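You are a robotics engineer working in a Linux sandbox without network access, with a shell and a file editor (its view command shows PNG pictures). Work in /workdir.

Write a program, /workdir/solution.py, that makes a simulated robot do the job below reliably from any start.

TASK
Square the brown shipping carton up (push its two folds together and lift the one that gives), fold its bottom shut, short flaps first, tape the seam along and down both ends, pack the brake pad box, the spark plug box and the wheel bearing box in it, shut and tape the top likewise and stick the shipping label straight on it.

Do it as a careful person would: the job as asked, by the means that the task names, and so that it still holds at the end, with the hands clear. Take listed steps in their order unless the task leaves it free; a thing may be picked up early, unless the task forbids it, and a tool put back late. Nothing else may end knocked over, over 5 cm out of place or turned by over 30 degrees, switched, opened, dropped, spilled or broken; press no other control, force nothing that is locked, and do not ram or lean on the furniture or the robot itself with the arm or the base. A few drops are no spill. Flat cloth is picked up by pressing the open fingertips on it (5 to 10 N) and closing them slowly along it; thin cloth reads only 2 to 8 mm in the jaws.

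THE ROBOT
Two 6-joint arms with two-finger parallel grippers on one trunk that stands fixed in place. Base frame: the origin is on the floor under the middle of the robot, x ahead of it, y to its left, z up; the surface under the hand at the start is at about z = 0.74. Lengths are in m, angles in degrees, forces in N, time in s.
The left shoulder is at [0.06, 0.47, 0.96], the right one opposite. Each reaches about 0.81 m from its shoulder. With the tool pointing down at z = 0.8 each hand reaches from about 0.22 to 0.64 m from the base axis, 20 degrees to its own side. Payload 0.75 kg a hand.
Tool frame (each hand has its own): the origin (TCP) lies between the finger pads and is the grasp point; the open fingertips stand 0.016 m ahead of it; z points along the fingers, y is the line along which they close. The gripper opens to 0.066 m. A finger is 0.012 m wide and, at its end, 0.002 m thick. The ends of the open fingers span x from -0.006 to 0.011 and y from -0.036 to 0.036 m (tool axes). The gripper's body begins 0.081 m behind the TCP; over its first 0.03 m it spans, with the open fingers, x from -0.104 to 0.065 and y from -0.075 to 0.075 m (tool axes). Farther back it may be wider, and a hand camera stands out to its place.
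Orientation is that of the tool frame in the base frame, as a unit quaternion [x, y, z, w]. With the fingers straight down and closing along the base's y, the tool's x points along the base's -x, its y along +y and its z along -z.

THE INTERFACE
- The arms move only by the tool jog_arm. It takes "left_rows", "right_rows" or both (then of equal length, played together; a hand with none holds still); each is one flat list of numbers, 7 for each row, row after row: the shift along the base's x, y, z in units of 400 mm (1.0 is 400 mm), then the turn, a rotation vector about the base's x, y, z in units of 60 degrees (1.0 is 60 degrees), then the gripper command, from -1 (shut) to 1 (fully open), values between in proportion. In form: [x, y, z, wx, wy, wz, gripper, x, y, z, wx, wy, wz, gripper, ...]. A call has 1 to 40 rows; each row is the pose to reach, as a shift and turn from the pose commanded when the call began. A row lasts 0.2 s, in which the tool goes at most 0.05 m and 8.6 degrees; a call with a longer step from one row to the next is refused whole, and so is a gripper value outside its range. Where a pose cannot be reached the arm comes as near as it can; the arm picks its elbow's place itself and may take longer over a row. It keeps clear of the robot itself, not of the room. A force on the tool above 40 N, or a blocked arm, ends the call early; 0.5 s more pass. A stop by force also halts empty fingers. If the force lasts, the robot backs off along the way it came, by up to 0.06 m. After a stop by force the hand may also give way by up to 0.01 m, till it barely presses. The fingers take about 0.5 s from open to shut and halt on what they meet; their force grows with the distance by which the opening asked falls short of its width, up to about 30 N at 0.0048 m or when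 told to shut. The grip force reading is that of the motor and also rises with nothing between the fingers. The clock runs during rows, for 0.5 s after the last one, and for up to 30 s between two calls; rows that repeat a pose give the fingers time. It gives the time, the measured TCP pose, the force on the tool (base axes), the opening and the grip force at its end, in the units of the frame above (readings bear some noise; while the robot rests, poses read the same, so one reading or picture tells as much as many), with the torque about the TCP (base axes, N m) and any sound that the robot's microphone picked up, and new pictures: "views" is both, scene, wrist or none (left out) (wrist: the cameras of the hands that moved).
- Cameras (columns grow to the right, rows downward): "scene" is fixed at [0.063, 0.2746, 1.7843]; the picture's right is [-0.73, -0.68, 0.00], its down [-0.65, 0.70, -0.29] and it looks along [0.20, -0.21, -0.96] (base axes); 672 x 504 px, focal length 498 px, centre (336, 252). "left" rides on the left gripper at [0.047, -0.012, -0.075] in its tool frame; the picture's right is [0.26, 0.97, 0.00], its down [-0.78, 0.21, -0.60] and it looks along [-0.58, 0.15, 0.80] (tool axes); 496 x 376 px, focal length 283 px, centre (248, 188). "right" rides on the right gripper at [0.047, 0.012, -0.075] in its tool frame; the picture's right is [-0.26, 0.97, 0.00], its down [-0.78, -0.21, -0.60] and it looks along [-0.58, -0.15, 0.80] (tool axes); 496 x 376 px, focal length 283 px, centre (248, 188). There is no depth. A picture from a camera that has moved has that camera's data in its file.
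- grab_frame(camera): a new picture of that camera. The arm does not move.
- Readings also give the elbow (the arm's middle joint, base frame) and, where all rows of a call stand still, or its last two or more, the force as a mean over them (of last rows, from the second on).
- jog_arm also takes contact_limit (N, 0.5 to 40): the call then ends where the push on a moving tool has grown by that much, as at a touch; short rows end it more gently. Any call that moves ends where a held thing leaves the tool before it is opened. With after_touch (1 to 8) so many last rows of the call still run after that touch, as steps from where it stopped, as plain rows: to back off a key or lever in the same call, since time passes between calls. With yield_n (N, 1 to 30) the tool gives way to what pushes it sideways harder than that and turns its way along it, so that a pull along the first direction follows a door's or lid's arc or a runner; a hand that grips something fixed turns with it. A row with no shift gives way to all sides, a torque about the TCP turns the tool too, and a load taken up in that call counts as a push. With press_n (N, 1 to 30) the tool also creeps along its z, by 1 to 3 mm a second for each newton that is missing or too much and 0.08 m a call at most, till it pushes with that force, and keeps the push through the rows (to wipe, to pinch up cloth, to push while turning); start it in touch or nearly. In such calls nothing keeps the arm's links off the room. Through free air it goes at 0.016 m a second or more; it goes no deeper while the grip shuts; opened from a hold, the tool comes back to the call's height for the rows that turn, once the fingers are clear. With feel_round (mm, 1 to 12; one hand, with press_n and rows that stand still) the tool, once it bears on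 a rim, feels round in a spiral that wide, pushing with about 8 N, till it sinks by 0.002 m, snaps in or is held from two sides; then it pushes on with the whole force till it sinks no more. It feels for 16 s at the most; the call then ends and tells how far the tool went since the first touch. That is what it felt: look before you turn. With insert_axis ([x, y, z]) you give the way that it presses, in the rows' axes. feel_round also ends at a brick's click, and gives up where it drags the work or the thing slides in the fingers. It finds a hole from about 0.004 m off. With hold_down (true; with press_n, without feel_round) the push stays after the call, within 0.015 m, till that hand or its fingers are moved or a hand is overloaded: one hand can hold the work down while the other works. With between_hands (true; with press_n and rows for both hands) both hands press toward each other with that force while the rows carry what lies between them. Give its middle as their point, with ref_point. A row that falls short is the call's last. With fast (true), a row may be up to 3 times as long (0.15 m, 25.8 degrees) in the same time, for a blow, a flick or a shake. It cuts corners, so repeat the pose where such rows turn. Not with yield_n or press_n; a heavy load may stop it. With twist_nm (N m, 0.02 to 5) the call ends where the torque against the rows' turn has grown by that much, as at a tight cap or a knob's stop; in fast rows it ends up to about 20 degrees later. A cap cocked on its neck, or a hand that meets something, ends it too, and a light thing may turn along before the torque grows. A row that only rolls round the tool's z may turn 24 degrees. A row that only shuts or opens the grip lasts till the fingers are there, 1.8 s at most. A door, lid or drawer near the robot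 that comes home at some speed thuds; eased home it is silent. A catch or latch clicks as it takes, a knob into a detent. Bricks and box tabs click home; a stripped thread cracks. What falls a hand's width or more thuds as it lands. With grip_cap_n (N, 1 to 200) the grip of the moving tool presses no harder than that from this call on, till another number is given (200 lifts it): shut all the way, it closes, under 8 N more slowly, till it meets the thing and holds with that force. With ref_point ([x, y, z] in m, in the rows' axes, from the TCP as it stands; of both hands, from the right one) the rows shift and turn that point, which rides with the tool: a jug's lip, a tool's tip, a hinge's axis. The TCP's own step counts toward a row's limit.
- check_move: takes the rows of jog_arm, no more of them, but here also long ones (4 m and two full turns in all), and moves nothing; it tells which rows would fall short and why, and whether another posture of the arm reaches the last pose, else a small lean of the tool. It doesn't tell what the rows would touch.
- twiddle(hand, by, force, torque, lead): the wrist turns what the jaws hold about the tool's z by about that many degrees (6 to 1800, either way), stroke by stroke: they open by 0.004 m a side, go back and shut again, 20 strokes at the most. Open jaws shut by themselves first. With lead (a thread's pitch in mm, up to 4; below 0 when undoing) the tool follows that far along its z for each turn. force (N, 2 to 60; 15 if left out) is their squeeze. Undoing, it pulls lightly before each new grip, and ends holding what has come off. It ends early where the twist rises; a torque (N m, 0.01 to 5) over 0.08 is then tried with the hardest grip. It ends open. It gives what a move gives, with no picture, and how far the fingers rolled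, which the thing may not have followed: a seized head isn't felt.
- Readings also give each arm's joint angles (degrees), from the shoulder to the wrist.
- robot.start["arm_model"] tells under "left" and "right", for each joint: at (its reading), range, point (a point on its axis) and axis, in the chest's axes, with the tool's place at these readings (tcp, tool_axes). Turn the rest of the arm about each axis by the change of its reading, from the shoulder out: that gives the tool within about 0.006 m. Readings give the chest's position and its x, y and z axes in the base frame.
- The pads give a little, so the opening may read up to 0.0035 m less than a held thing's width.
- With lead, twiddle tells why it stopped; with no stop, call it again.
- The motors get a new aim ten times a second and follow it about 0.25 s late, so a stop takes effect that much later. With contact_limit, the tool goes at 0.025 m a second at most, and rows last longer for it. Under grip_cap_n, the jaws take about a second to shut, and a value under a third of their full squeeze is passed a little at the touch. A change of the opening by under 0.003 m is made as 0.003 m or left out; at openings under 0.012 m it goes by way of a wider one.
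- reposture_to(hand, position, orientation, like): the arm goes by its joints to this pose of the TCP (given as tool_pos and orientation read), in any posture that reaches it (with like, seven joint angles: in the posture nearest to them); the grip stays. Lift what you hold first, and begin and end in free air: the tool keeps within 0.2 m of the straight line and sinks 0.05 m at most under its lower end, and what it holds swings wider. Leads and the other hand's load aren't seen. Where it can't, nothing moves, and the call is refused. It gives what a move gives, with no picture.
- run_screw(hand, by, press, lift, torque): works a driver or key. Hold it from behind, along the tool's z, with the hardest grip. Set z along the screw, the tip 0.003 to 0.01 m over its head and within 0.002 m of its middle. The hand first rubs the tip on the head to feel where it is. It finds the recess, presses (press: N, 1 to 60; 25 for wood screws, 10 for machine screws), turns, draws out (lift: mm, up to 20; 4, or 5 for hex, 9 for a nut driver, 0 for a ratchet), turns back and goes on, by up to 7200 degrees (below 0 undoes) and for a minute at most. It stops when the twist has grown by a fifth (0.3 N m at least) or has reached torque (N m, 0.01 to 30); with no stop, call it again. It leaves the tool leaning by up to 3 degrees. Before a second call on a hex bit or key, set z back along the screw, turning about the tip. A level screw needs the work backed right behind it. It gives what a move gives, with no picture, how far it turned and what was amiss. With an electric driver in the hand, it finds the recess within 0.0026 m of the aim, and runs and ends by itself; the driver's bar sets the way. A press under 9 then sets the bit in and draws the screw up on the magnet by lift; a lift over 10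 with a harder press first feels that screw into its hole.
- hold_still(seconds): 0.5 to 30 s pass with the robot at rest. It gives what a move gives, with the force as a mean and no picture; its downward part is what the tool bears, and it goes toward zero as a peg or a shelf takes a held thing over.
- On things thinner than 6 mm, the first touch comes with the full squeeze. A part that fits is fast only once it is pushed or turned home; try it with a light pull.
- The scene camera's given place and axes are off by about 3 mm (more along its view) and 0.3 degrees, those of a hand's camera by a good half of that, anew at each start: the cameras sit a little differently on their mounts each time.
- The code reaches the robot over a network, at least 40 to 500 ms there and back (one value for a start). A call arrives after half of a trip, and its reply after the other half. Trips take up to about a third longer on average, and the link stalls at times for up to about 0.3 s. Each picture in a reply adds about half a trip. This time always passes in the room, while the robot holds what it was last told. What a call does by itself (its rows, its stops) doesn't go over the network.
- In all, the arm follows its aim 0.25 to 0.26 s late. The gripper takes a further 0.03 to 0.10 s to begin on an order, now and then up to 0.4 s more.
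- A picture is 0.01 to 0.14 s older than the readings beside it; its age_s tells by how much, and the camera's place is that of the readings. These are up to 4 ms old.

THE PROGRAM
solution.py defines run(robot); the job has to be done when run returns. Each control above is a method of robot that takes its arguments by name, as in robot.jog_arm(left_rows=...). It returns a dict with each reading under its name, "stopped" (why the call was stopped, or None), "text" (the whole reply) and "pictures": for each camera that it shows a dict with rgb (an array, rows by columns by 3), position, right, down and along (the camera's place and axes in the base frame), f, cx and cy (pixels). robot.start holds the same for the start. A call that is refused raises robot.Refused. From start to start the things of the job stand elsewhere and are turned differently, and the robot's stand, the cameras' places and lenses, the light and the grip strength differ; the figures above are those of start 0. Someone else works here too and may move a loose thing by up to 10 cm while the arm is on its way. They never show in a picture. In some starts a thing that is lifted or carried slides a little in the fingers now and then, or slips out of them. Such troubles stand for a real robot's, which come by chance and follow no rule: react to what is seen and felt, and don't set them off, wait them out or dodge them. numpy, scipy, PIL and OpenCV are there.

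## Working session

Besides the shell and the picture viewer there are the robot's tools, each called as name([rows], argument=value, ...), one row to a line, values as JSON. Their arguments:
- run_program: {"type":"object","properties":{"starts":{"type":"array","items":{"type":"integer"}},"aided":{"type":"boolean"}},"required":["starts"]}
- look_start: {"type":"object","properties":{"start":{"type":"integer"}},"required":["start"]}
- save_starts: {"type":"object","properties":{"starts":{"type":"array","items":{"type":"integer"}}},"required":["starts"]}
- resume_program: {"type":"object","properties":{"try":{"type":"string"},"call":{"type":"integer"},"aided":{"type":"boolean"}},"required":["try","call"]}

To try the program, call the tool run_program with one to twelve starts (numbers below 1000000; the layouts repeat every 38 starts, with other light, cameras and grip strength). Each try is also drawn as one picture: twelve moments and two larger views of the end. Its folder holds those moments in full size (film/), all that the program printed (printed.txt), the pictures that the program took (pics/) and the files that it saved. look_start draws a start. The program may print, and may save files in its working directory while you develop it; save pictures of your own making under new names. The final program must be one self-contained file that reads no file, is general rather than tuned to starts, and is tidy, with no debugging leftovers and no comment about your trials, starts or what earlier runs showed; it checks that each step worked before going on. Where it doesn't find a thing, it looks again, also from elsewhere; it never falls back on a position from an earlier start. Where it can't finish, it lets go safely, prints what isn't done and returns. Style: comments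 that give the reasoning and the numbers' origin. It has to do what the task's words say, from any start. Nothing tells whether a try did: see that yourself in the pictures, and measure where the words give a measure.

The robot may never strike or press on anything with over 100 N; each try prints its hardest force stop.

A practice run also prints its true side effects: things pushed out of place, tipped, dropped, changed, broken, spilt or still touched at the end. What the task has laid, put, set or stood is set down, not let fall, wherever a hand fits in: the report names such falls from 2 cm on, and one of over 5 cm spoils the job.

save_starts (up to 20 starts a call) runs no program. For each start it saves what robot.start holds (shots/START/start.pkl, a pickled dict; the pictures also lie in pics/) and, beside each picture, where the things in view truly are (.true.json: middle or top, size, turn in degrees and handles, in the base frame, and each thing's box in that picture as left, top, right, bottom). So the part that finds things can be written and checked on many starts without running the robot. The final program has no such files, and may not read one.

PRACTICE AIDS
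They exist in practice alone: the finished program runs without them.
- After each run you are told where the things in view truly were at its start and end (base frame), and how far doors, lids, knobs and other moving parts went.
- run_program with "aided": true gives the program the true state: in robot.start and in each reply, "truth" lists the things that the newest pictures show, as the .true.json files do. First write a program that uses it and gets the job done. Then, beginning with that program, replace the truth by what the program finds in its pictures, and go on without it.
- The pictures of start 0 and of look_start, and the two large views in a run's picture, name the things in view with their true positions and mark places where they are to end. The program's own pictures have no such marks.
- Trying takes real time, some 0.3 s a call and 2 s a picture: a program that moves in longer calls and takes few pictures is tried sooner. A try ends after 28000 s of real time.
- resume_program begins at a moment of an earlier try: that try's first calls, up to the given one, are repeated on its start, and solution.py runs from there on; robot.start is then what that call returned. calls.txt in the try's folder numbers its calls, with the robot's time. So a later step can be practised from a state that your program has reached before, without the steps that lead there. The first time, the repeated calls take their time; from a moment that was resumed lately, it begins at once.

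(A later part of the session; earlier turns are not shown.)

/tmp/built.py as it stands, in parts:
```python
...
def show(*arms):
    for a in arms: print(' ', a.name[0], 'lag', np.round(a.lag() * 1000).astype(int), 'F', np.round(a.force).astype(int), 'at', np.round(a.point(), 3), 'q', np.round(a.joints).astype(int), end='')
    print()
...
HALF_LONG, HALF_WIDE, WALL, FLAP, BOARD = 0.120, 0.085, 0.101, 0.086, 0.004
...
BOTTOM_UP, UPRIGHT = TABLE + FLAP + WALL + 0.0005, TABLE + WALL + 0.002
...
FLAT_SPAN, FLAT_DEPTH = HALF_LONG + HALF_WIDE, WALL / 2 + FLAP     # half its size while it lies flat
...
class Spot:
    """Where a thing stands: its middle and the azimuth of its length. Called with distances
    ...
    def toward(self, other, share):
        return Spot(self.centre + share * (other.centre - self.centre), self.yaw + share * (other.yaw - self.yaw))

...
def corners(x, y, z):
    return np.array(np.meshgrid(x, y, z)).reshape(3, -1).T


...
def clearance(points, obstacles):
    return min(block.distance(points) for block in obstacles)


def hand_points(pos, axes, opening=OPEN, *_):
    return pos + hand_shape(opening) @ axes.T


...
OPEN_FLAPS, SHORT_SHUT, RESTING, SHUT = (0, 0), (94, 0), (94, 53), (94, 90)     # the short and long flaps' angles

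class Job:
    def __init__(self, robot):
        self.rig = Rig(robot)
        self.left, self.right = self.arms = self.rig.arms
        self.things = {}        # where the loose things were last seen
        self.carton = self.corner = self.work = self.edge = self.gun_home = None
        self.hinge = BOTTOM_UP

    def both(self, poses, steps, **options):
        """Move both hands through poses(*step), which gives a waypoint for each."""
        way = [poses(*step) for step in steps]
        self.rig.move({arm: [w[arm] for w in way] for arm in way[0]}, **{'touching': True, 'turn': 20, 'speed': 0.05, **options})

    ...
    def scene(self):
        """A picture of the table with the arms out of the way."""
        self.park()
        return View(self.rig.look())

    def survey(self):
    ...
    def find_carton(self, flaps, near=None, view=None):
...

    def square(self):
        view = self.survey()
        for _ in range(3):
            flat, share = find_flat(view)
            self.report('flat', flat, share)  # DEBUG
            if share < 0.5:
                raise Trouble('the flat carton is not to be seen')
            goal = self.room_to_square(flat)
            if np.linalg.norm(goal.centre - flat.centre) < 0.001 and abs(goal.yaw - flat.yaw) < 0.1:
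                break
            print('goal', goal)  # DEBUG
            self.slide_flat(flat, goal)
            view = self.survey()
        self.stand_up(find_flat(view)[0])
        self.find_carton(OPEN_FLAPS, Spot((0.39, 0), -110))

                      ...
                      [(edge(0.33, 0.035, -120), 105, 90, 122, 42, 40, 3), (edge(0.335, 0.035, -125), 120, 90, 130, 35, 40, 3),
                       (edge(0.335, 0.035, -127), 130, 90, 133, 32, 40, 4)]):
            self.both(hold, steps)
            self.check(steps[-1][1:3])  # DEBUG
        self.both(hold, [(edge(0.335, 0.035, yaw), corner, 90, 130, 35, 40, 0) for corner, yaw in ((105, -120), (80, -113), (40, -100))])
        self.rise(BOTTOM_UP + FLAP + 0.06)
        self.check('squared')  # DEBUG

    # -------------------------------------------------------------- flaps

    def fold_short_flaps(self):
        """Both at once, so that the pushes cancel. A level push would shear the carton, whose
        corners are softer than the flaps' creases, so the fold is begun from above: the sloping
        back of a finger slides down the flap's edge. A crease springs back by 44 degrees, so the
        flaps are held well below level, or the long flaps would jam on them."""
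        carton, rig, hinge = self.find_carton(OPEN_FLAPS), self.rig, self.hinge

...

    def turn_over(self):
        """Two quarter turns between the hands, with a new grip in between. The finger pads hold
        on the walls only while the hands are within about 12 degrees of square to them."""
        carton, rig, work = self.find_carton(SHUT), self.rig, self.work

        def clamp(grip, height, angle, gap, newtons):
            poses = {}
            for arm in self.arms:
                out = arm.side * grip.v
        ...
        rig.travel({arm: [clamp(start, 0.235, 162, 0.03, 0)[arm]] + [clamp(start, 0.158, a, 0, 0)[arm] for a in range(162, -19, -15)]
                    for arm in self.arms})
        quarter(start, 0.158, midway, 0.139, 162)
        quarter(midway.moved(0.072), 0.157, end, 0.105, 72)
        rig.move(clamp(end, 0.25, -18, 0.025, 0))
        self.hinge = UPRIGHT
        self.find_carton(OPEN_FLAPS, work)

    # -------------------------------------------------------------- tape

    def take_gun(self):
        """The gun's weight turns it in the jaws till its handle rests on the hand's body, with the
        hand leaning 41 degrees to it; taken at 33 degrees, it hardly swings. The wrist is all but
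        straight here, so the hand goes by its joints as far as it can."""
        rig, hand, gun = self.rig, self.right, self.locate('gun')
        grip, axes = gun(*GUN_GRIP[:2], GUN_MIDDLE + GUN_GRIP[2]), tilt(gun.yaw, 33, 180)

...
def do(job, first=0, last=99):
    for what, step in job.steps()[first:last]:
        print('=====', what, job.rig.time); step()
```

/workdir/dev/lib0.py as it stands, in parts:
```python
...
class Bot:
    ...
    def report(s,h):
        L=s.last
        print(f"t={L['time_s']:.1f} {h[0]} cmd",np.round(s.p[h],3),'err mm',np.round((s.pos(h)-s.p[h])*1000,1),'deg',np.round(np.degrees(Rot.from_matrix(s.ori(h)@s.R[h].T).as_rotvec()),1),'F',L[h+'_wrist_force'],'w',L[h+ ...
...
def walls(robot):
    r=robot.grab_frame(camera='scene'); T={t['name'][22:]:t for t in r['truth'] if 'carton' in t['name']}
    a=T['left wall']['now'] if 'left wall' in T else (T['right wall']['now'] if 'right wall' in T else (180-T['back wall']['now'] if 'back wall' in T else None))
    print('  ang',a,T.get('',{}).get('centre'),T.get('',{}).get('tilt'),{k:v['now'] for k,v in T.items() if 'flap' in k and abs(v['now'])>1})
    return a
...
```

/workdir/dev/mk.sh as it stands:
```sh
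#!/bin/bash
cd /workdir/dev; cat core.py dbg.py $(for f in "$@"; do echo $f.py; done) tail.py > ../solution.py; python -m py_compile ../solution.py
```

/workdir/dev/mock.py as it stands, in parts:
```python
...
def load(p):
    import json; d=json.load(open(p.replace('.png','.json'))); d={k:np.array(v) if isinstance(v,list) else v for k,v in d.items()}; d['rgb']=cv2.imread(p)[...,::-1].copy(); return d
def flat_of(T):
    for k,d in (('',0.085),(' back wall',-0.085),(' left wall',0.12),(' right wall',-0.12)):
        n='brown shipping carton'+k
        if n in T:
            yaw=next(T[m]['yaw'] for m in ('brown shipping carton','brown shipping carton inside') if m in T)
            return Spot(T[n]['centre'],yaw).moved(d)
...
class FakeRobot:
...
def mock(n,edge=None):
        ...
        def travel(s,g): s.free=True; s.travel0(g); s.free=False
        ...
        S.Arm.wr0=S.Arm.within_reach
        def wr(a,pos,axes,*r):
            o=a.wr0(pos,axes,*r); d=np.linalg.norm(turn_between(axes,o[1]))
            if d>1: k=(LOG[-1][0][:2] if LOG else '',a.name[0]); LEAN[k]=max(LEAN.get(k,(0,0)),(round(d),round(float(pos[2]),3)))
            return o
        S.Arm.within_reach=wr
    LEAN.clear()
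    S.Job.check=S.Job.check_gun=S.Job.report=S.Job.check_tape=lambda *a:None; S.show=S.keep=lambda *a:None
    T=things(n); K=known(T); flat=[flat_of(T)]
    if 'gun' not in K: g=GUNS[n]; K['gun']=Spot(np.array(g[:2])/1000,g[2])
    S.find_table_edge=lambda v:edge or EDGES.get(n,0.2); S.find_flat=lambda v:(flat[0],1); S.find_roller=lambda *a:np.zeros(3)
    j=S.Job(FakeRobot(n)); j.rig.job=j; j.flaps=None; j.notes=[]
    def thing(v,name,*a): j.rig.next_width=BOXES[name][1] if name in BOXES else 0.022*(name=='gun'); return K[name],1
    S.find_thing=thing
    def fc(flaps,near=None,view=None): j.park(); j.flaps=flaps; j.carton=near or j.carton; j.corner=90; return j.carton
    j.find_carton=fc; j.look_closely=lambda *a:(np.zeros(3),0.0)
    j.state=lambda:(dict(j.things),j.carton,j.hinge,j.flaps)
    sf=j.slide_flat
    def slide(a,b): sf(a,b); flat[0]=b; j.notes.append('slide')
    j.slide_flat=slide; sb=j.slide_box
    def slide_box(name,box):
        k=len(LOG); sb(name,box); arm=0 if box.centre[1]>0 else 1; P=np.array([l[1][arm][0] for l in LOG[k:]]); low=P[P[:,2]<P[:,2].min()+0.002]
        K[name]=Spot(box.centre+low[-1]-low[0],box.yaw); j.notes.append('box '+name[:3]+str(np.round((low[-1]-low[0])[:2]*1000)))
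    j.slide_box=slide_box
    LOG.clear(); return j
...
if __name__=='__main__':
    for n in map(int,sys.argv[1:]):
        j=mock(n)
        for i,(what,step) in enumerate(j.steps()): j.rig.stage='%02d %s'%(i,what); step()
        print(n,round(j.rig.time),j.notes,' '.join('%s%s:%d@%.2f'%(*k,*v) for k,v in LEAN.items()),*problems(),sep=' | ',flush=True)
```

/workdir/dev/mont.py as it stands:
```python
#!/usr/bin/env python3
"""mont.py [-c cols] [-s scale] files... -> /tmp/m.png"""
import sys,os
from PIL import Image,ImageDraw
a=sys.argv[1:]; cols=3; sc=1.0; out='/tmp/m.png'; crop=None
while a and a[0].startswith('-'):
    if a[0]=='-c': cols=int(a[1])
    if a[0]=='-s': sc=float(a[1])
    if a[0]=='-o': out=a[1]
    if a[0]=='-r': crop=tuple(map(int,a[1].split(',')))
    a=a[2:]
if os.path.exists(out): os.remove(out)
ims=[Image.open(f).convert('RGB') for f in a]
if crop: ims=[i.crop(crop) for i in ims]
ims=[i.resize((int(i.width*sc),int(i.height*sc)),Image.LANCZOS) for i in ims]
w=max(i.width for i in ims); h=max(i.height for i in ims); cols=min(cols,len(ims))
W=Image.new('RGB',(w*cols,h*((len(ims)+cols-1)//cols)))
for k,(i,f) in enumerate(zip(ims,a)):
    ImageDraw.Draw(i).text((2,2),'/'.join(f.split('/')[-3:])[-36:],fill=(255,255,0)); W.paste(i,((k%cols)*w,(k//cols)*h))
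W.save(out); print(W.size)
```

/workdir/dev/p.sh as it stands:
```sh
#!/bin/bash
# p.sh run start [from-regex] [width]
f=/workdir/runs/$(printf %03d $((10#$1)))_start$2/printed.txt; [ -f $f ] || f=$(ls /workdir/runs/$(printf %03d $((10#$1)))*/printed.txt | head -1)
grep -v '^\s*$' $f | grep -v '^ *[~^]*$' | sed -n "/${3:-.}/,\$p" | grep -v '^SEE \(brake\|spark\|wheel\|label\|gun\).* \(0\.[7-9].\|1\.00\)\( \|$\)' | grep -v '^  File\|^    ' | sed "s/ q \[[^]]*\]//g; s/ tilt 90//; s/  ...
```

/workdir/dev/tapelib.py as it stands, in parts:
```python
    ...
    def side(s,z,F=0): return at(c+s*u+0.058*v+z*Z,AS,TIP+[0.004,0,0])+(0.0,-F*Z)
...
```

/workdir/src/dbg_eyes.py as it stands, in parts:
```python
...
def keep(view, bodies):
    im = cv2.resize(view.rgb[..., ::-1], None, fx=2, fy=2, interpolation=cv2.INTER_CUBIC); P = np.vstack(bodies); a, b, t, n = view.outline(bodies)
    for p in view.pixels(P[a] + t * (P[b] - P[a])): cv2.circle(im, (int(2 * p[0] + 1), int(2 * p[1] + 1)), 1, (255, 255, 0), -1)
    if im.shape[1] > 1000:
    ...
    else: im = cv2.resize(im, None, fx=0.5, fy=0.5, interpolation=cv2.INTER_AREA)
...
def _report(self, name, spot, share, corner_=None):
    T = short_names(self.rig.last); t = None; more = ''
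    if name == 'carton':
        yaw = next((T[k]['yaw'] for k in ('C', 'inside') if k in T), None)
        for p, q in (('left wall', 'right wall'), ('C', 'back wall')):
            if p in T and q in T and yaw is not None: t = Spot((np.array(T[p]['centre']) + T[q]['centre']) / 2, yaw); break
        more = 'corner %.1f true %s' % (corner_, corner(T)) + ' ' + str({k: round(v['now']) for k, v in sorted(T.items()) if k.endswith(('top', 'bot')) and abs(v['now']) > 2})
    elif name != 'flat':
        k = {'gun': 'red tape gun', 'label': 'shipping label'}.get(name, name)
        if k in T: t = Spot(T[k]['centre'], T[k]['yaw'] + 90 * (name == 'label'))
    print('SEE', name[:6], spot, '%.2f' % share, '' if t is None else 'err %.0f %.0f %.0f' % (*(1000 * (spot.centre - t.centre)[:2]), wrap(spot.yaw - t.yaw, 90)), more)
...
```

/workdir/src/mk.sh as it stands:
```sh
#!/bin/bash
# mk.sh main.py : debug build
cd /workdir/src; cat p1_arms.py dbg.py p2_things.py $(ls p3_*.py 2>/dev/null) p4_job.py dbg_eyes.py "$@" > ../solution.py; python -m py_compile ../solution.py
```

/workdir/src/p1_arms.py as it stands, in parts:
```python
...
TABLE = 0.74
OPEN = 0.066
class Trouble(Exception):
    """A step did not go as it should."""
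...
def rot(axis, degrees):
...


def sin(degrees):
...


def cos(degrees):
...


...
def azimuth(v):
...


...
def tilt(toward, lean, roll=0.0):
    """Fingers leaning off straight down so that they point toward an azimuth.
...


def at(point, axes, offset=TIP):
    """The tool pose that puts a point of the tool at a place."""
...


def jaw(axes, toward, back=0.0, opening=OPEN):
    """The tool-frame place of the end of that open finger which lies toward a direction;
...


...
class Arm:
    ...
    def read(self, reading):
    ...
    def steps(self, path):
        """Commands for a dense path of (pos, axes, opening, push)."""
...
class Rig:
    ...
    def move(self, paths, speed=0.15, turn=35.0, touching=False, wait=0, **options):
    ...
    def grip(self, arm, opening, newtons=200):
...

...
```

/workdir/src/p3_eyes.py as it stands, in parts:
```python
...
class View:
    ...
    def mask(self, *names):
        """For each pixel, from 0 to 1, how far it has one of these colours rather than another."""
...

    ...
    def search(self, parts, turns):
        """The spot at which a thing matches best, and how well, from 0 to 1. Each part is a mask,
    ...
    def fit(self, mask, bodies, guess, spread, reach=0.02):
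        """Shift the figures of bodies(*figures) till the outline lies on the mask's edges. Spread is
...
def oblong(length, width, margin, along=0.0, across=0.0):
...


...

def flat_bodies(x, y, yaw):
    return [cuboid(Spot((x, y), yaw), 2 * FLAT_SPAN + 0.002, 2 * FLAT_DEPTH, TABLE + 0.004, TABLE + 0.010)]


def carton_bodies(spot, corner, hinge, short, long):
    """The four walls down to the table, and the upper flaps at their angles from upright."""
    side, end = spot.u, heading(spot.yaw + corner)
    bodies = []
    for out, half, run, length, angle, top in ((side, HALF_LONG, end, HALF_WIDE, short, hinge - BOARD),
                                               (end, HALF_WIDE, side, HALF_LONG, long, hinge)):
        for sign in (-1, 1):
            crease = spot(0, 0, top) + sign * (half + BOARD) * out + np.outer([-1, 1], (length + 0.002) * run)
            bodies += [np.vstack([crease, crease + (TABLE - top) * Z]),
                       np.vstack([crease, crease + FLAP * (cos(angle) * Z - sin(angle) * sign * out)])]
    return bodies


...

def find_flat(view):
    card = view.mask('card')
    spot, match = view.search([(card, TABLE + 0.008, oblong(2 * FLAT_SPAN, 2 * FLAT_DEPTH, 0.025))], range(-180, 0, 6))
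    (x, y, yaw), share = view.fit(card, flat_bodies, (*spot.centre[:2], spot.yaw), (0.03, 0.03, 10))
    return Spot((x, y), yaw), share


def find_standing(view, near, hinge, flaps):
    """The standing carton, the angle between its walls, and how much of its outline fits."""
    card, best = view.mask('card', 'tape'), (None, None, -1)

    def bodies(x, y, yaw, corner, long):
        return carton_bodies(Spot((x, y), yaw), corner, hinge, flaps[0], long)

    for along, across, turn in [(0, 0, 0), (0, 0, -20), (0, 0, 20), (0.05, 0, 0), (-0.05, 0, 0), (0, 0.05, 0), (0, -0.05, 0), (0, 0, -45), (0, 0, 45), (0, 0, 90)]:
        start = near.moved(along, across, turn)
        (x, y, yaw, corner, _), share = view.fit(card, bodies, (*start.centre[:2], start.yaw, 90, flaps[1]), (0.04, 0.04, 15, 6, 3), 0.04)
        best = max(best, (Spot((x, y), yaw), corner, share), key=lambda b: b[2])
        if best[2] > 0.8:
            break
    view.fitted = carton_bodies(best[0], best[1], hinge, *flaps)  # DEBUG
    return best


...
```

View /tmp/m.png

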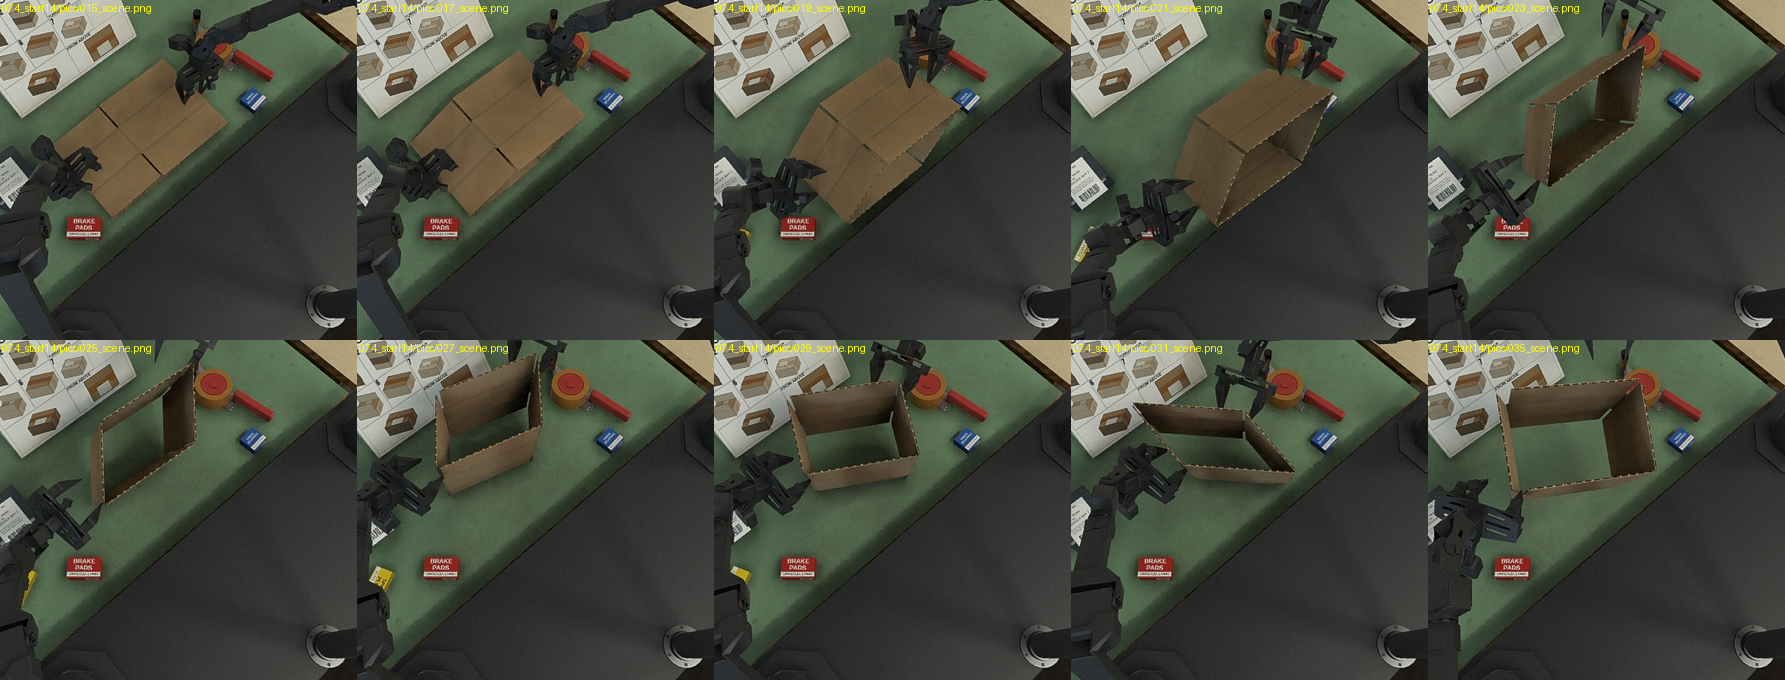

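View /workdir/runs/074_start7/film.png

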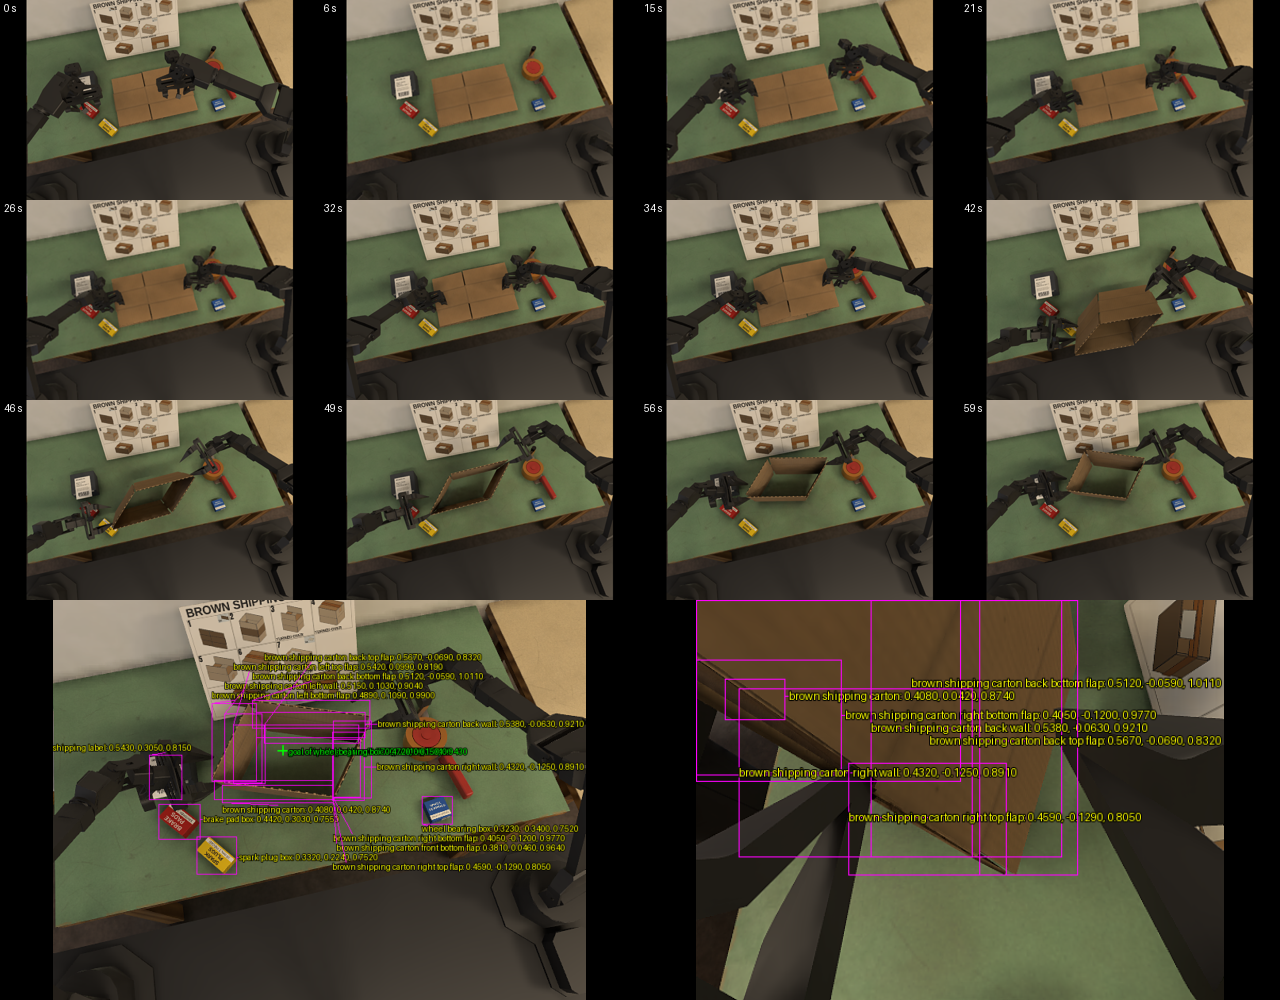

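```bash
cd /workdir; cp src/p4_job.py dev/p4_tip.py
python - <<'E'
p='src/p3_eyes.py'; s=open(p).read()
a=s.index("def flat_bodies("); b=s.index("def carton_bodies(")
s=s[:a]+'''def lying_bodies(x, y, yaw, corner):
    """The carton on its side. The spot is the middle of the wall that lies on the table."""
    spot, rise = Spot((x, y), yaw), 2 * HALF_WIDE * (cos(corner) * X + sin(corner) * Z)
    base = corners([-HALF_LONG, HALF_LONG], [-FLAT_DEPTH, FLAT_DEPTH], [TABLE + BOARD])
    base[:, 0] += np.sign(base[:, 0]) * max(BOARD * sin(corner), 0.001)
    return [spot.centre + np.vstack([base - BOARD * sin(corner) * Z, base + rise + BOARD * sin(corner) * Z]) @ rot(Z, yaw).T]


'''+s[b:]
a=s.index("def find_flat("); b=s.index("def find_standing(")
s=s[:a]+'''def find_lying(view):
    """The carton on its side, the angle between its walls, and how much of its outline fits."""
    card, best = view.mask('card'), (None, None, -1)
    for corner in (2, 30, 60, 90, 115):
        rise, run = 2 * HALF_WIDE * sin(corner), 2 * HALF_WIDE * cos(corner)
        shape = oblong(2 * HALF_LONG + abs(run), 2 * FLAT_DEPTH, 0.025, run / 2)
        spot, _ = view.search([(card, TABLE + BOARD + rise / 2, shape)], range(-132, -47, 6))
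        (x, y, yaw, found), share = view.fit(card, lying_bodies, (*spot.centre[:2], spot.yaw, corner), (0.03, 0.03, 10, 1 + corner / 4), 0.03)
        best = max(best, (Spot((x, y), yaw), max(found, 2), share), key=lambda b: b[2])
        if share > 0.82:
            break
    keep(view, lying_bodies(*best[0].centre[:2], best[0].yaw, best[1]))  # DEBUG
    return best


'''+s[b:]
open(p,'w').write(s)

p='src/p4_job.py'; s=open(p).read()
a=s.index("    def square(self):"); b=s.index("    # -------------------------------------------------------------- flaps")
s=s[:a]+'''    def find_lying(self):
        spot, corner, share = find_lying(self.scene())
        self.report('lying', spot, share, corner)  # DEBUG
        if share < 0.5:
            raise Trouble('the carton is not to be seen on its side')
        return spot, corner

    def square(self):
        self.survey()
        carton, corner = self.find_lying()
        for _ in range(2):
            goal = self.room_to_square(carton)
            if corner > 15 or goal is carton:
                break
            print('goal', goal)  # DEBUG
            self.slide_flat(carton, goal)
            carton, corner = self.find_lying()
        self.push_open(carton, corner)
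        carton, corner = self.find_lying()
        self.stand_up(carton)

    def in_folds(self, carton, corner, lean, along=0, down=0, outside=0.0, raised=(0, 0)):
        """Poses with the outer fingertips in the grooves of the two folds, pushing toward each other.
        Once the rising wall meets the left hand's inner fingertip, that one takes over."""
        low = carton(-HALF_LONG, 0, TABLE + 0.003)
        high = low + 2 * HALF_LONG * carton.u + 2 * HALF_WIDE * (cos(corner) * carton.u + sin(corner) * Z)
        low = low - max(0, BOARD - OPEN * sin(lean - corner)) / sin(corner) * carton.u
        poses = {}
        for arm, place, angle, up in zip(self.arms, (low, high), (lean, 18), raised):
            inward = arm.side * carton.u
            axes = tilt(azimuth(inward), angle, -90 * arm.side)
            poses[arm] = (*at(place - outside * inward + up * Z, axes, jaw(axes, -inward)), OPEN,
                          along * inward - down * (arm is self.right) * Z)
        return poses

    def room_to_square(self, carton):
        """The place near the flat carton's own at which the hands get at both folds."""
        obstacles, origin = self.obstacles(), Spot((0, 0), 0)
        poses = [self.in_folds(origin, 2, 22, outside=0.02)] + [self.in_folds(origin.moved(s[0]), *s[1:3]) for s in OPENING]
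        hands = np.vstack([hand_points(*pose) for both in poses for pose in both.values()])
        hands = hands[hands[:, 2] < TABLE + 0.09]
        board = np.vstack([corners(np.linspace(-1, 1, 21), [-1, 1], [0]), corners([-1, 1], np.linspace(-1, 1, 15), [0])])
        board = board * [FLAT_SPAN, FLAT_DEPTH, 0] + [HALF_WIDE, 0, TABLE + 0.005]

        def placed(spot, points):
            return spot.centre + points @ rot(Z, spot.yaw).T

        def cost(spot):
            edge = placed(spot, board)
            short = (max(0, 0.012 - clearance(placed(spot, hands), obstacles))
                     + max(0, 0.010 - clearance(np.vstack([edge, placed(carton.toward(spot, 0.5), board)]), obstacles))
                     + max(0, edge[:, 0].max() - farthest) + max(0, self.edge - 0.02 - edge[:, 0].min()))
            moved = np.linalg.norm(spot.centre - carton.centre) + 0.002 * abs(spot.yaw - carton.yaw)
            return short + 0.03 * moved + 0.003 * (moved > 0) + 0.0005 * max(0, abs(spot.yaw + 90) - 10)

        farthest = max(0.56, placed(carton, board)[:, 0].max())     # the leaflet's stand begins at 0.59
        self.cost = cost  # DEBUG
        return min([carton] + [Spot(carton.centre + [dx, dy, 0], yaw) for dx in np.arange(-5, 4) * 0.025
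                               for dy in np.arange(-7, 8) * 0.012 for yaw in [carton.yaw, *range(-104, -75, 7)]], key=cost)

    def slide_flat(self, start, goal):
        """The pads grip the board better than the table does, as long as the hands are upright."""
        def on_top(spot, height, newtons):
            return {arm: (*at(spot(HALF_WIDE - 0.12 * arm.side, 0, TABLE + height), tilt(spot.yaw + 90, 0)), OPEN, -newtons * Z)
                    for arm in self.arms}

        self.rig.travel(on_top(start, 0.12, 0))
        self.rig.place(on_top(start, 0.03, 0))
        self.both(on_top, [(start, 0.01, 0), (start, 0.01, 6)], speed=0.03)
        self.both(on_top, [(goal, 0.01, 6), (goal, 0.01, 0), (goal, 0.03, 0)], speed=0.04, turn=10)
        self.rise(TABLE + 0.15)

    def push_open(self, carton, corner):
        """Push the folds together while lifting the right one, and lean the carton on past square,
        for its creases spring back by about 44 degrees."""
        rig, left, right = self.rig, self.left, self.right

        def beside(outside, raised):
            return self.in_folds(carton, 2, 22, 0, 0, outside, raised)

        rig.travel(beside(0.02, (0.13, 0.13)))
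        rig.place(beside(0.02, (0.015, 0.012)), speed=0.1)
        rig.move(beside(0.02, (-0.008, -0.016)), speed=0.02, touching=True)
        # Where the fingertips read when they are on the table tells their true height.
        raised = [(arm.pos + arm.axes @ jaw(arm.axes, arm.side * Y))[2] - TABLE for arm in self.arms]
        print('table', np.round(raised, 4))  # DEBUG
        for outside in (0.016, 0.012, 0.008, 0.004):
            rig.move(beside(outside, raised), speed=0.02)

        def hold(shift, corner, lean, along, down):
            return self.in_folds(carton.moved(shift), corner, lean, along, down, 0.002, raised)

        for step in OPENING:
            self.both(hold, [step])
            self.check(step[1])  # DEBUG
        # The rest is the right hand's work, so bring the carton within its reach.
        shift = max(OPENING[-1][0], carton.centre[1] + 0.02)
        self.both(hold, [(shift, 90, 50, 6, 10), (shift, 100, 50, 3, 9), (shift, 108, 50, 1, 8)])
        self.check('shifted')  # DEBUG
        rig.move({left: (left.aim[0] - 0.15 * left.aim[1][:, 2], None, None, np.zeros(3))})
        self.check('alone')  # DEBUG
        rig.move({right: [hold(shift, corner, 50, 0.5, 7)[right] for corner in (116, 124, 133)]}, speed=0.05, touching=True)
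        show(right)  # DEBUG
        rig.move({right: [hold(shift, corner, 50, 0, down)[right] for corner, down in ((122, 6), (110, 5), (98, 3), (86, 0))]},
                 speed=0.08, touching=True)
        self.rise(TABLE + 0.24)

    def stand_up(self, lying):
        """A quarter turn between the hands sets the carton on its top flaps."""
        start, end = lying.moved(0, -0.018, 90), Spot((self.work.centre[0] + 0.075, -0.02), 0)
        self.quarter_turn(HALF_LONG, start, 0.145, end, 0.155, -8, 90)
        self.rise(BOTTOM_UP + FLAP + 0.03)
        self.find_carton(OPEN_FLAPS, end.moved(-0.056, 0, -90))

'''+s[b:]
a=s.index("    def turn_over(self):"); b=s.index("    # -------------------------------------------------------------- tape")
s=s[:a]+'''    def clamp(self, half, grip, height, roll, gap=0.0, newtons=0):
        """Poses with the hands level, pressing on opposite walls. The finger pads hold on them only
        while the hands are within about 12 degrees of square."""
        poses = {}
        for arm in self.arms:
            out = arm.side * grip.v
            pitch = np.interp(roll, [-18, 20, 72, 162], [10, 0, -8, -13] if arm is self.left else [10, 5, 0, -6])
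            axes = rot(grip.v, roll + 7 * arm.side) @ tilt(azimuth(-out), 90) @ rot(Y, pitch)
            poses[arm] = (*at(grip(0, 0, TABLE + height) + (half + BOARD + gap) * out, axes), OPEN, -newtons * out)
        return poses

    def quarter_turn(self, half, start, before, end, after, roll, by):
        """Take the carton at start, so high above the table, turn it, and set it down at end."""
        def clamp(*step):
            return self.clamp(half, *step)

        # Following this height, the edge over which the carton tips stays 22 mm above the table.
        turn = [(start.toward(end, f), before * cos(90 * f) + after * sin(90 * f) + 0.022, roll + by * f, 0, 9) for f in np.linspace(0, 1, 7)]
        if self.left.pos[2] > TABLE + 0.2:
            self.rig.travel({arm: [clamp(start, 0.24, roll, 0.03)[arm]] + [clamp(*step)[arm] for step in turn] for arm in self.arms})
        self.rig.place(clamp(start, before, roll, 0.02))
        self.both(clamp, [(start, before, roll), (start, before, roll, 0, 9)], speed=0.03)
        self.check('clamped')  # DEBUG
        self.both(clamp, turn, speed=0.06, turn=25)
        self.check('turned')  # DEBUG
        self.both(clamp, [(end, after - 0.008, roll + by, 0, 9), (end, after - 0.008, roll + by), (end, after, roll + by, 0.025)], speed=0.03)
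        self.check('quarter')  # DEBUG

    def turn_over(self):
        """Two quarter turns, with a new grip in between."""
        carton, midway = self.find_carton(SHUT), self.work.moved(-0.025, 0, 6)
        self.quarter_turn(HALF_WIDE, carton.moved(0.015), 0.158, midway, 0.139, 162, -90)
        self.quarter_turn(HALF_WIDE, midway.moved(0.072), 0.157, self.work.moved(-0.02, 0, 3), 0.105, 72, -90)
        self.rise(UPRIGHT + FLAP + 0.06)
        self.hinge = UPRIGHT
        self.find_carton(OPEN_FLAPS, self.work)

'''+s[b:]
s=s.replace('''

class Job:''','''# Opening the carton: how far it has slid to the right, the angle of its walls, the left hand's lean,
# and the newtons along it and down. These balance its creases (0.42 N m in all) and its weight.
OPENING = [(0, 2, 22, 0, 0), (0, 2, 22, 14, 0), (0, 8, 24, 14, 1), (0, 16, 27, 13, 1.5), (0, 22, 30, 12, 2), (0.015, 32, 39, 11, 2.5),
           (0.04, 44, 48, 10, 4), (0.05, 56, 50, 10, 4), (0.055, 68, 50, 9, 6), (0.06, 80, 50, 7, 9), (0.06, 90, 50, 5, 10)]


class Job:''')
open(p,'w').write(s)
p='src/dbg_eyes.py'; s=open(p).read()
s=s.replace("    elif name != 'flat':","""    elif name == 'lying':
        more = 'corner %.1f true %s' % (corner_, corner(T))
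        if 'C' in T: t = Spot(T['C']['centre'], T['C']['yaw'])
    else:""")
open(p,'w').write(s)
p='dev/mock.py'; s=open(p).read()
s=s.replace("flat=[flat_of(T)]","flat=[flat_of(T).moved(-0.085),2]").replace("S.find_flat=lambda v:(flat[0],1)","S.find_lying=lambda v:(flat[0],flat[1],1)")
s=s.replace("    j.slide_flat=slide;","""    po=j.push_open
    def push_open(c,k): j.notes.append('cost %.3f'%j.cost(c)); po(c,k); flat[:]=c.moved(max(OPENING[-1][0],c.centre[1]+0.02)),90
    j.push_open=push_open
    j.slide_flat=slide;""")
s=s.replace("""    for n in map(int,sys.argv[1:]):
        j=mock(n)
        for i,(what,step) in enumerate(j.steps()):""","""    for n in map(int,sys.argv[1:]):
        j=mock(n)
        for i,(what,step) in enumerate(j.steps()[:int(os.environ.get('LAST',99))]):""")
open(p,'w').write(s)
E
cd dev; export LAST=1; (python mock.py $(seq 0 2 37) > /tmp/m0 2>&1 & python mock.py $(seq 1 2 37) > /tmp/m1 2>&1; wait); cat /tmp/m0 /tmp/m1 | sort -n | sed "s/00he carton up//g; s/'//g" | cut -c1-200
```

```text
0 | 117 | [slide, cost 0.012] | r:3@1.04 | /434 L near 0.001 brake@211 | /434 R room 2 j4@298, plat 0.000@296
1 | 111 | [slide, cost 0.000] |  | /405 L near 0.003 label@343
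2 | 118 | [slide, cost 0.004] | 00r:2@0.88 | /436 R near 0.002 wheel@167
3 | 117 | [slide, cost 0.003] | r:1@1.06 | /431 L near 0.004 spark@204 | /431 R room 2 j4@292, plat 0.000@293
4 | 113 | [slide, cost 0.000] |  | /413 L near 0.001 label@206
5 | 89 | [cost 0.010] |  | /318 L near -0.006 brake@114
6 | 118 | [slide, cost 0.001] | 
7 | 112 | [slide, cost 0.000] |  | /409 L near 0.003 brake@198
8 | 114 | [slide, cost 0.000] | 
9 | 115 | [slide, cost 0.000] | 
10 | 113 | [slide, cost 0.000] |  | /412 L near 0.003 label@350
11 | 112 | [slide, cost 0.000] | 
12 | 118 | [slide, cost 0.000] | 
13 | 119 | [slide, cost 0.003] |  | /442 L near 0.004 spark@211
14 | 113 | [slide, cost 0.000] | 
15 | 114 | [slide, cost 0.000] | r:4@1.04 | /418 L near -0.006 label@209
16 | 114 | [slide, cost 0.002] | 
17 | 118 | [slide, cost 0.013] | 00r:3@0.93
18 | 113 | [slide, cost 0.000] |  | /412 L near -0.004 label@202
19 | 116 | [slide, cost 0.015] | 00l:4@0.89 | /427 L near 0.004 spark@206
20 | 90 | [cost 0.002] | 
21 | 113 | [slide, cost 0.000] | 
22 | 116 | [slide, cost 0.000] | 
23 | 95 | [cost 0.002] | 00r:6@0.93
24 | 125 | [slide, cost 0.000] |  | /475 L near 0.004 label@389 | /475 R room -228 j4@299, plat 0.000@289, near 0.003 wheel@175
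25 | 114 | [slide, cost 0.000] |  | /416 L near 0.004 spark@204
26 | 115 | [slide, cost 0.000] | 
27 | 112 | [slide, cost 0.000] | 
28 | 90 | [cost 0.001] |  | /324 L near 0.001 label@117
29 | 112 | [slide, cost 0.000] | 
30 | 112 | [slide, cost 0.000] | 
31 | 113 | [slide, cost 0.010] |  | /414 L near -0.002 brake@192
32 | 113 | [slide, cost 0.000] |  | /411 R near 0.005 wheel@153
33 | 119 | [slide, cost 0.000] | 00r:10@0.88
34 | 91 | [cost 0.001] |  | /325 L near 0.004 spark@113
35 | 91 | [cost 0.019] |  | /325 L near -0.012 brake@114 | /325 R near 0.002 wheel@70
36 | 114 | [slide, cost 0.002] | 
37 | 116 | [slide, cost 0.000] | 
```

```bash
cd /workdir; cat > /tmp/main.py <<'E'

@guarded
def run(robot):
    j = Job(robot); do(j, 0, 2)
E
src/mk.sh /tmp/main.py
```

```text
(no output)
```

run_program(starts=[14], aided=true)

```text
start 14: the program ran to its end; ended at 129 s after 66 calls; force stops 0; side effects: none; picture: runs/075_start14/film.png
truly, at the start (base frame, m): brown shipping carton middle [0.408, 0.105, 0.742], turned -90.0 degrees; brake pad box middle [0.298, 0.289, 0.755], turned -132.0 degrees; brown shipping carton inside top [0.363, 0.105, 0.828], turned -90.0 degrees; spark plug box middle [0.37, 0.435, 0.752], turned 118.0 degrees; wheel bearing box middle [0.273, -0.29, 0.752], turned -84.0 degrees; shipping label middle [0.493, 0.355, 0.815], turned -90.0 degrees; brown shipping carton back bottom flap middle [0.314, -0.065, 0.752], turned to 0.0 degrees (shut 90.0, open 0.0); label feeder middle [0.519, 0.355, 0.777], turned -90.0 degrees; brown shipping carton back wall middle [0.408, -0.065, 0.752], turned to 178.0 degrees (shut 90.0, open 0.0); brown shipping carton front bottom flap middle [0.314, 0.105, 0.742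], turned to 0.0 degrees (shut 90.0, open 0.0); brown shipping carton left bottom flap middle [0.318, 0.14, 0.749], turned to 0.0 degrees (shut 90.0, open 0.0); brown shipping carton left wall middle [0.408, 0.14, 0.749], turned to 2.0 degrees (shut 90.0, open 0.0); brown shipping carton back top flap middle [0.502, -0.065, 0.752], turned to 0.0 degrees (shut 90.0, open 0.0); brown shipping carton front top flap middle [0.502, 0.105, 0.742], turned to 0.0 degrees (shut 90.0, open 0.0); brown shipping carton left top flap middle [0.498, 0.14, 0.749], turned to 0.0 degrees (shut 90.0, open 0.0); red tape gun middle [0.432, -0.331, 0.769], turned 10.0 degrees
truly, at the end (base frame, m): brown shipping carton middle [0.396, 0.042, 0.742], turned -93.0 degrees; brake pad box middle [0.298, 0.289, 0.755], turned -132.0 degrees; brown shipping carton inside top [0.351, 0.044, 0.828], turned -93.0 degrees; spark plug box middle [0.37, 0.435, 0.752], turned 118.0 degrees; wheel bearing box middle [0.273, -0.29, 0.752], turned -84.0 degrees; shipping label middle [0.493, 0.355, 0.815], turned -90.0 degrees
truly, parts that move: brown shipping carton back bottom flap turns from 90 (shut) to 0 (open) degrees: 0 at the start, 0 to 0 on the way, 0 at the end; brown shipping carton back wall turns from 90 (shut) to 0 (open) degrees: 178 at the start, 45 to 178 on the way, 149.2 at the end; brown shipping carton front bottom flap turns from 90 (shut) to 0 (open) degrees: 0 at the start, 0 to 0.4 on the way, 0.4 at the end; brown shipping carton left bottom flap turns from 90 (shut) to 0 (open) degrees: 0 at the start, 0 to 0 on the way, 0 at the end; brown shipping carton left wall turns from 90 (shut) to 0 (open) degrees: 2 at the start, 2 to 135 on the way, 30.8 at the end; brown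 shipping carton back top flap turns from 90 (shut) to 0 (open) degrees: 0 at the start, 0 to 0 on the way, 0 at the end; brown shipping carton front top flap turns from 90 (shut) to 0 (open) degrees: 0 at the start, 0 to 0.5 on the way, 0.5 at the end; brown shipping carton left top flap turns from 90 (shut) to 0 (open) degrees: 0 at the start, 0 to 0 on the way, 0 at the end
```

```bash
cd /workdir; dev/p.sh 75 14
```

```text
===== square the carton up 0.0
SEE lying (0.4183,0.1028,-89.9) 0.96 err 10 -2 0 corner 4.7 true None
goal (0.3933,0.1028,-90.0)
SEE lying (0.4003,0.1031,-90.2) 0.98 err 10 -2 -0 corner 4.7 true None
table [-0.0003 0.0015]
-- 2 l lag [-1 0 -1] F [-3 3 1] r lag [0 0 0] F [-4 -4 2]
 t 52.0 ang 2.0 [0.39, 0.105, 0.742] yaw -90.0 tilt 0 {} 
-- 2 l lag [-1 3 -1] F [-2 15 2] r lag [2 -2 0] F [-3 -16 2]
 t 53.9 ang 2.0 [0.39, 0.104, 0.742] yaw -90.0 tilt 0 {} 
-- 8 l lag [0 5 0] F [4 10 -2] r lag [5 -1 6] F [-2 -14 -4]
 t 55.5 ang 6.0 [0.389, 0.102, 0.742] yaw -91.0 tilt 0 {} 
-- 16 l lag [1 5 0] F [5 9 -2] r lag [4 0 5] F [0 -14 -3]
 t 57.0 ang 14.1 [0.389, 0.102, 0.742] yaw -91.0 tilt 0 {} 
-- 22 l lag [1 5 1] F [3 10 1] r lag [3 0 4] F [-1 -13 -2]
 t 58.4 ang 20.5 [0.389, 0.102, 0.742] yaw -90.0 tilt 0 {} 
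-- 32 l lag [1 4 1] F [1 9 2] r lag [4 -3 2] F [0 -9 0]
 t 60.2 ang 31.2 [0.391, 0.089, 0.742] yaw -91.0 tilt 0 {} 
-- 44 l lag [0 3 1] F [-4 12 2] r lag [6 -5 2] F [0 -8 3]
 t 61.9 ang 43.3 [0.391, 0.066, 0.742] yaw -91.0 tilt 0 {} 
-- 56 l lag [2 6 -1] F [0 10 4] r lag [5 0 6] F [-1 -12 -2]
 t 63.5 ang 49.2 [0.39, 0.063, 0.744] yaw -91.0 tilt 1 {} 
-- 68 l lag [0 8 -7] F [0 9 5] r lag [4 3 11] F [-4 -15 0]
 t 65.2 ang 60.7 [0.392, 0.06, 0.742] yaw -91.0 tilt 0 {} 
-- 80 l lag [-5 2 -8] F [1 8 3] r lag [0 6 9] F [-5 -13 8]
 t 67.0 ang 70.5 [0.393, 0.059, 0.742] yaw -91.0 tilt 0 {} 
-- 90 l lag [-7 -2 -5] F [2 8 2] r lag [0 3 3] F [-5 -11 14]
 t 68.5 ang 81.9 [0.393, 0.059, 0.742] yaw -91.0 tilt 0 {} 
-- shifted l lag [-17 -16 -2] F [2 13 3] r lag [-3 5 -8] F [-5 -8 19]
 t 72.1 ang 92.4 [0.396, 0.017, 0.742] yaw -91.0 tilt 0 {} 
-- alone l lag [0 0 0] F [4 0 -3] r lag [-2 -2 -8] F [-1 -2 16]
 t 74.0 ang 95.3 [0.393, 0.016, 0.742] yaw -90.0 tilt 0 {} 
 r lag [1 3 3] F [-6 -9 10]
SEE lying (0.3984,-0.0529,-89.7) 0.87 err 11 -6 0 corner 75.1 true None
-- clamped l lag [15 15 -3] F [-4 2 3] r lag [11 -13 -1] F [-3 -1 1]
 t 104.8 ang 40.3 [0.397, 0.036, 0.742] yaw -93.0 tilt 0 {} 
-- turned l lag [19 19 -2] F [-4 2 2] r lag [14 -17 -2] F [-4 -2 2]
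 t 111.0 ang 32.2 [0.397, 0.041, 0.742] yaw -93.0 tilt 0 {} 
-- quarter l lag [1 2 3] F [4 -2 -5] r lag [1 0 2] F [3 2 -4]
 t 114.6 ang 26.9 [0.396, 0.042, 0.742] yaw -93.0 tilt 0 {} 
SEE carton (0.3591,0.0390,-92.8) 0.34 corner 92.6 true None {}
Traceback (most recent call last):
<run_path>.Trouble: the carton does not stand as it should
```

```bash
cd /workdir; ls runs/075_start14/pics | grep png | tr '\n' ' '; python dev/mont.py -c 4 -s 1 -r 140,60,560,460 $(ls runs/075_start14/pics/*scene.png | tail -8); python - <<'E'
import pickle
for s in pickle.load(open('/workdir/runs/075_start14/truths.pkl','rb'))[-5:]: print([(t['name'][22:],t.get('now')) for t in s[3] if 'wall' in t['name']])
E
```

```text
000_left.png 000_right.png 000_scene.png 003_scene.png 004_scene.png 014_scene.png 028_scene.png 030_scene.png 032_scene.png 034_scene.png 036_scene.png 038_scene.png 040_scene.png 042_scene.png 044_scene.png 046_scene.png 048_scene.png 050_scene.png 052_scene.png 059_scene.png 069_scene.png 072_scene.png 074_scene.png 079_scene.png (1680, 800)
[('left wall', 92.4), ('back wall', 87.7)]
[('back wall', 84.7), ('left wall', 95.3)]
[('back wall', 139.7), ('left wall', 40.3)]
[('back wall', 147.8), ('left wall', 32.2)]
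[('back wall', 153.1), ('left wall', 26.9)]
```

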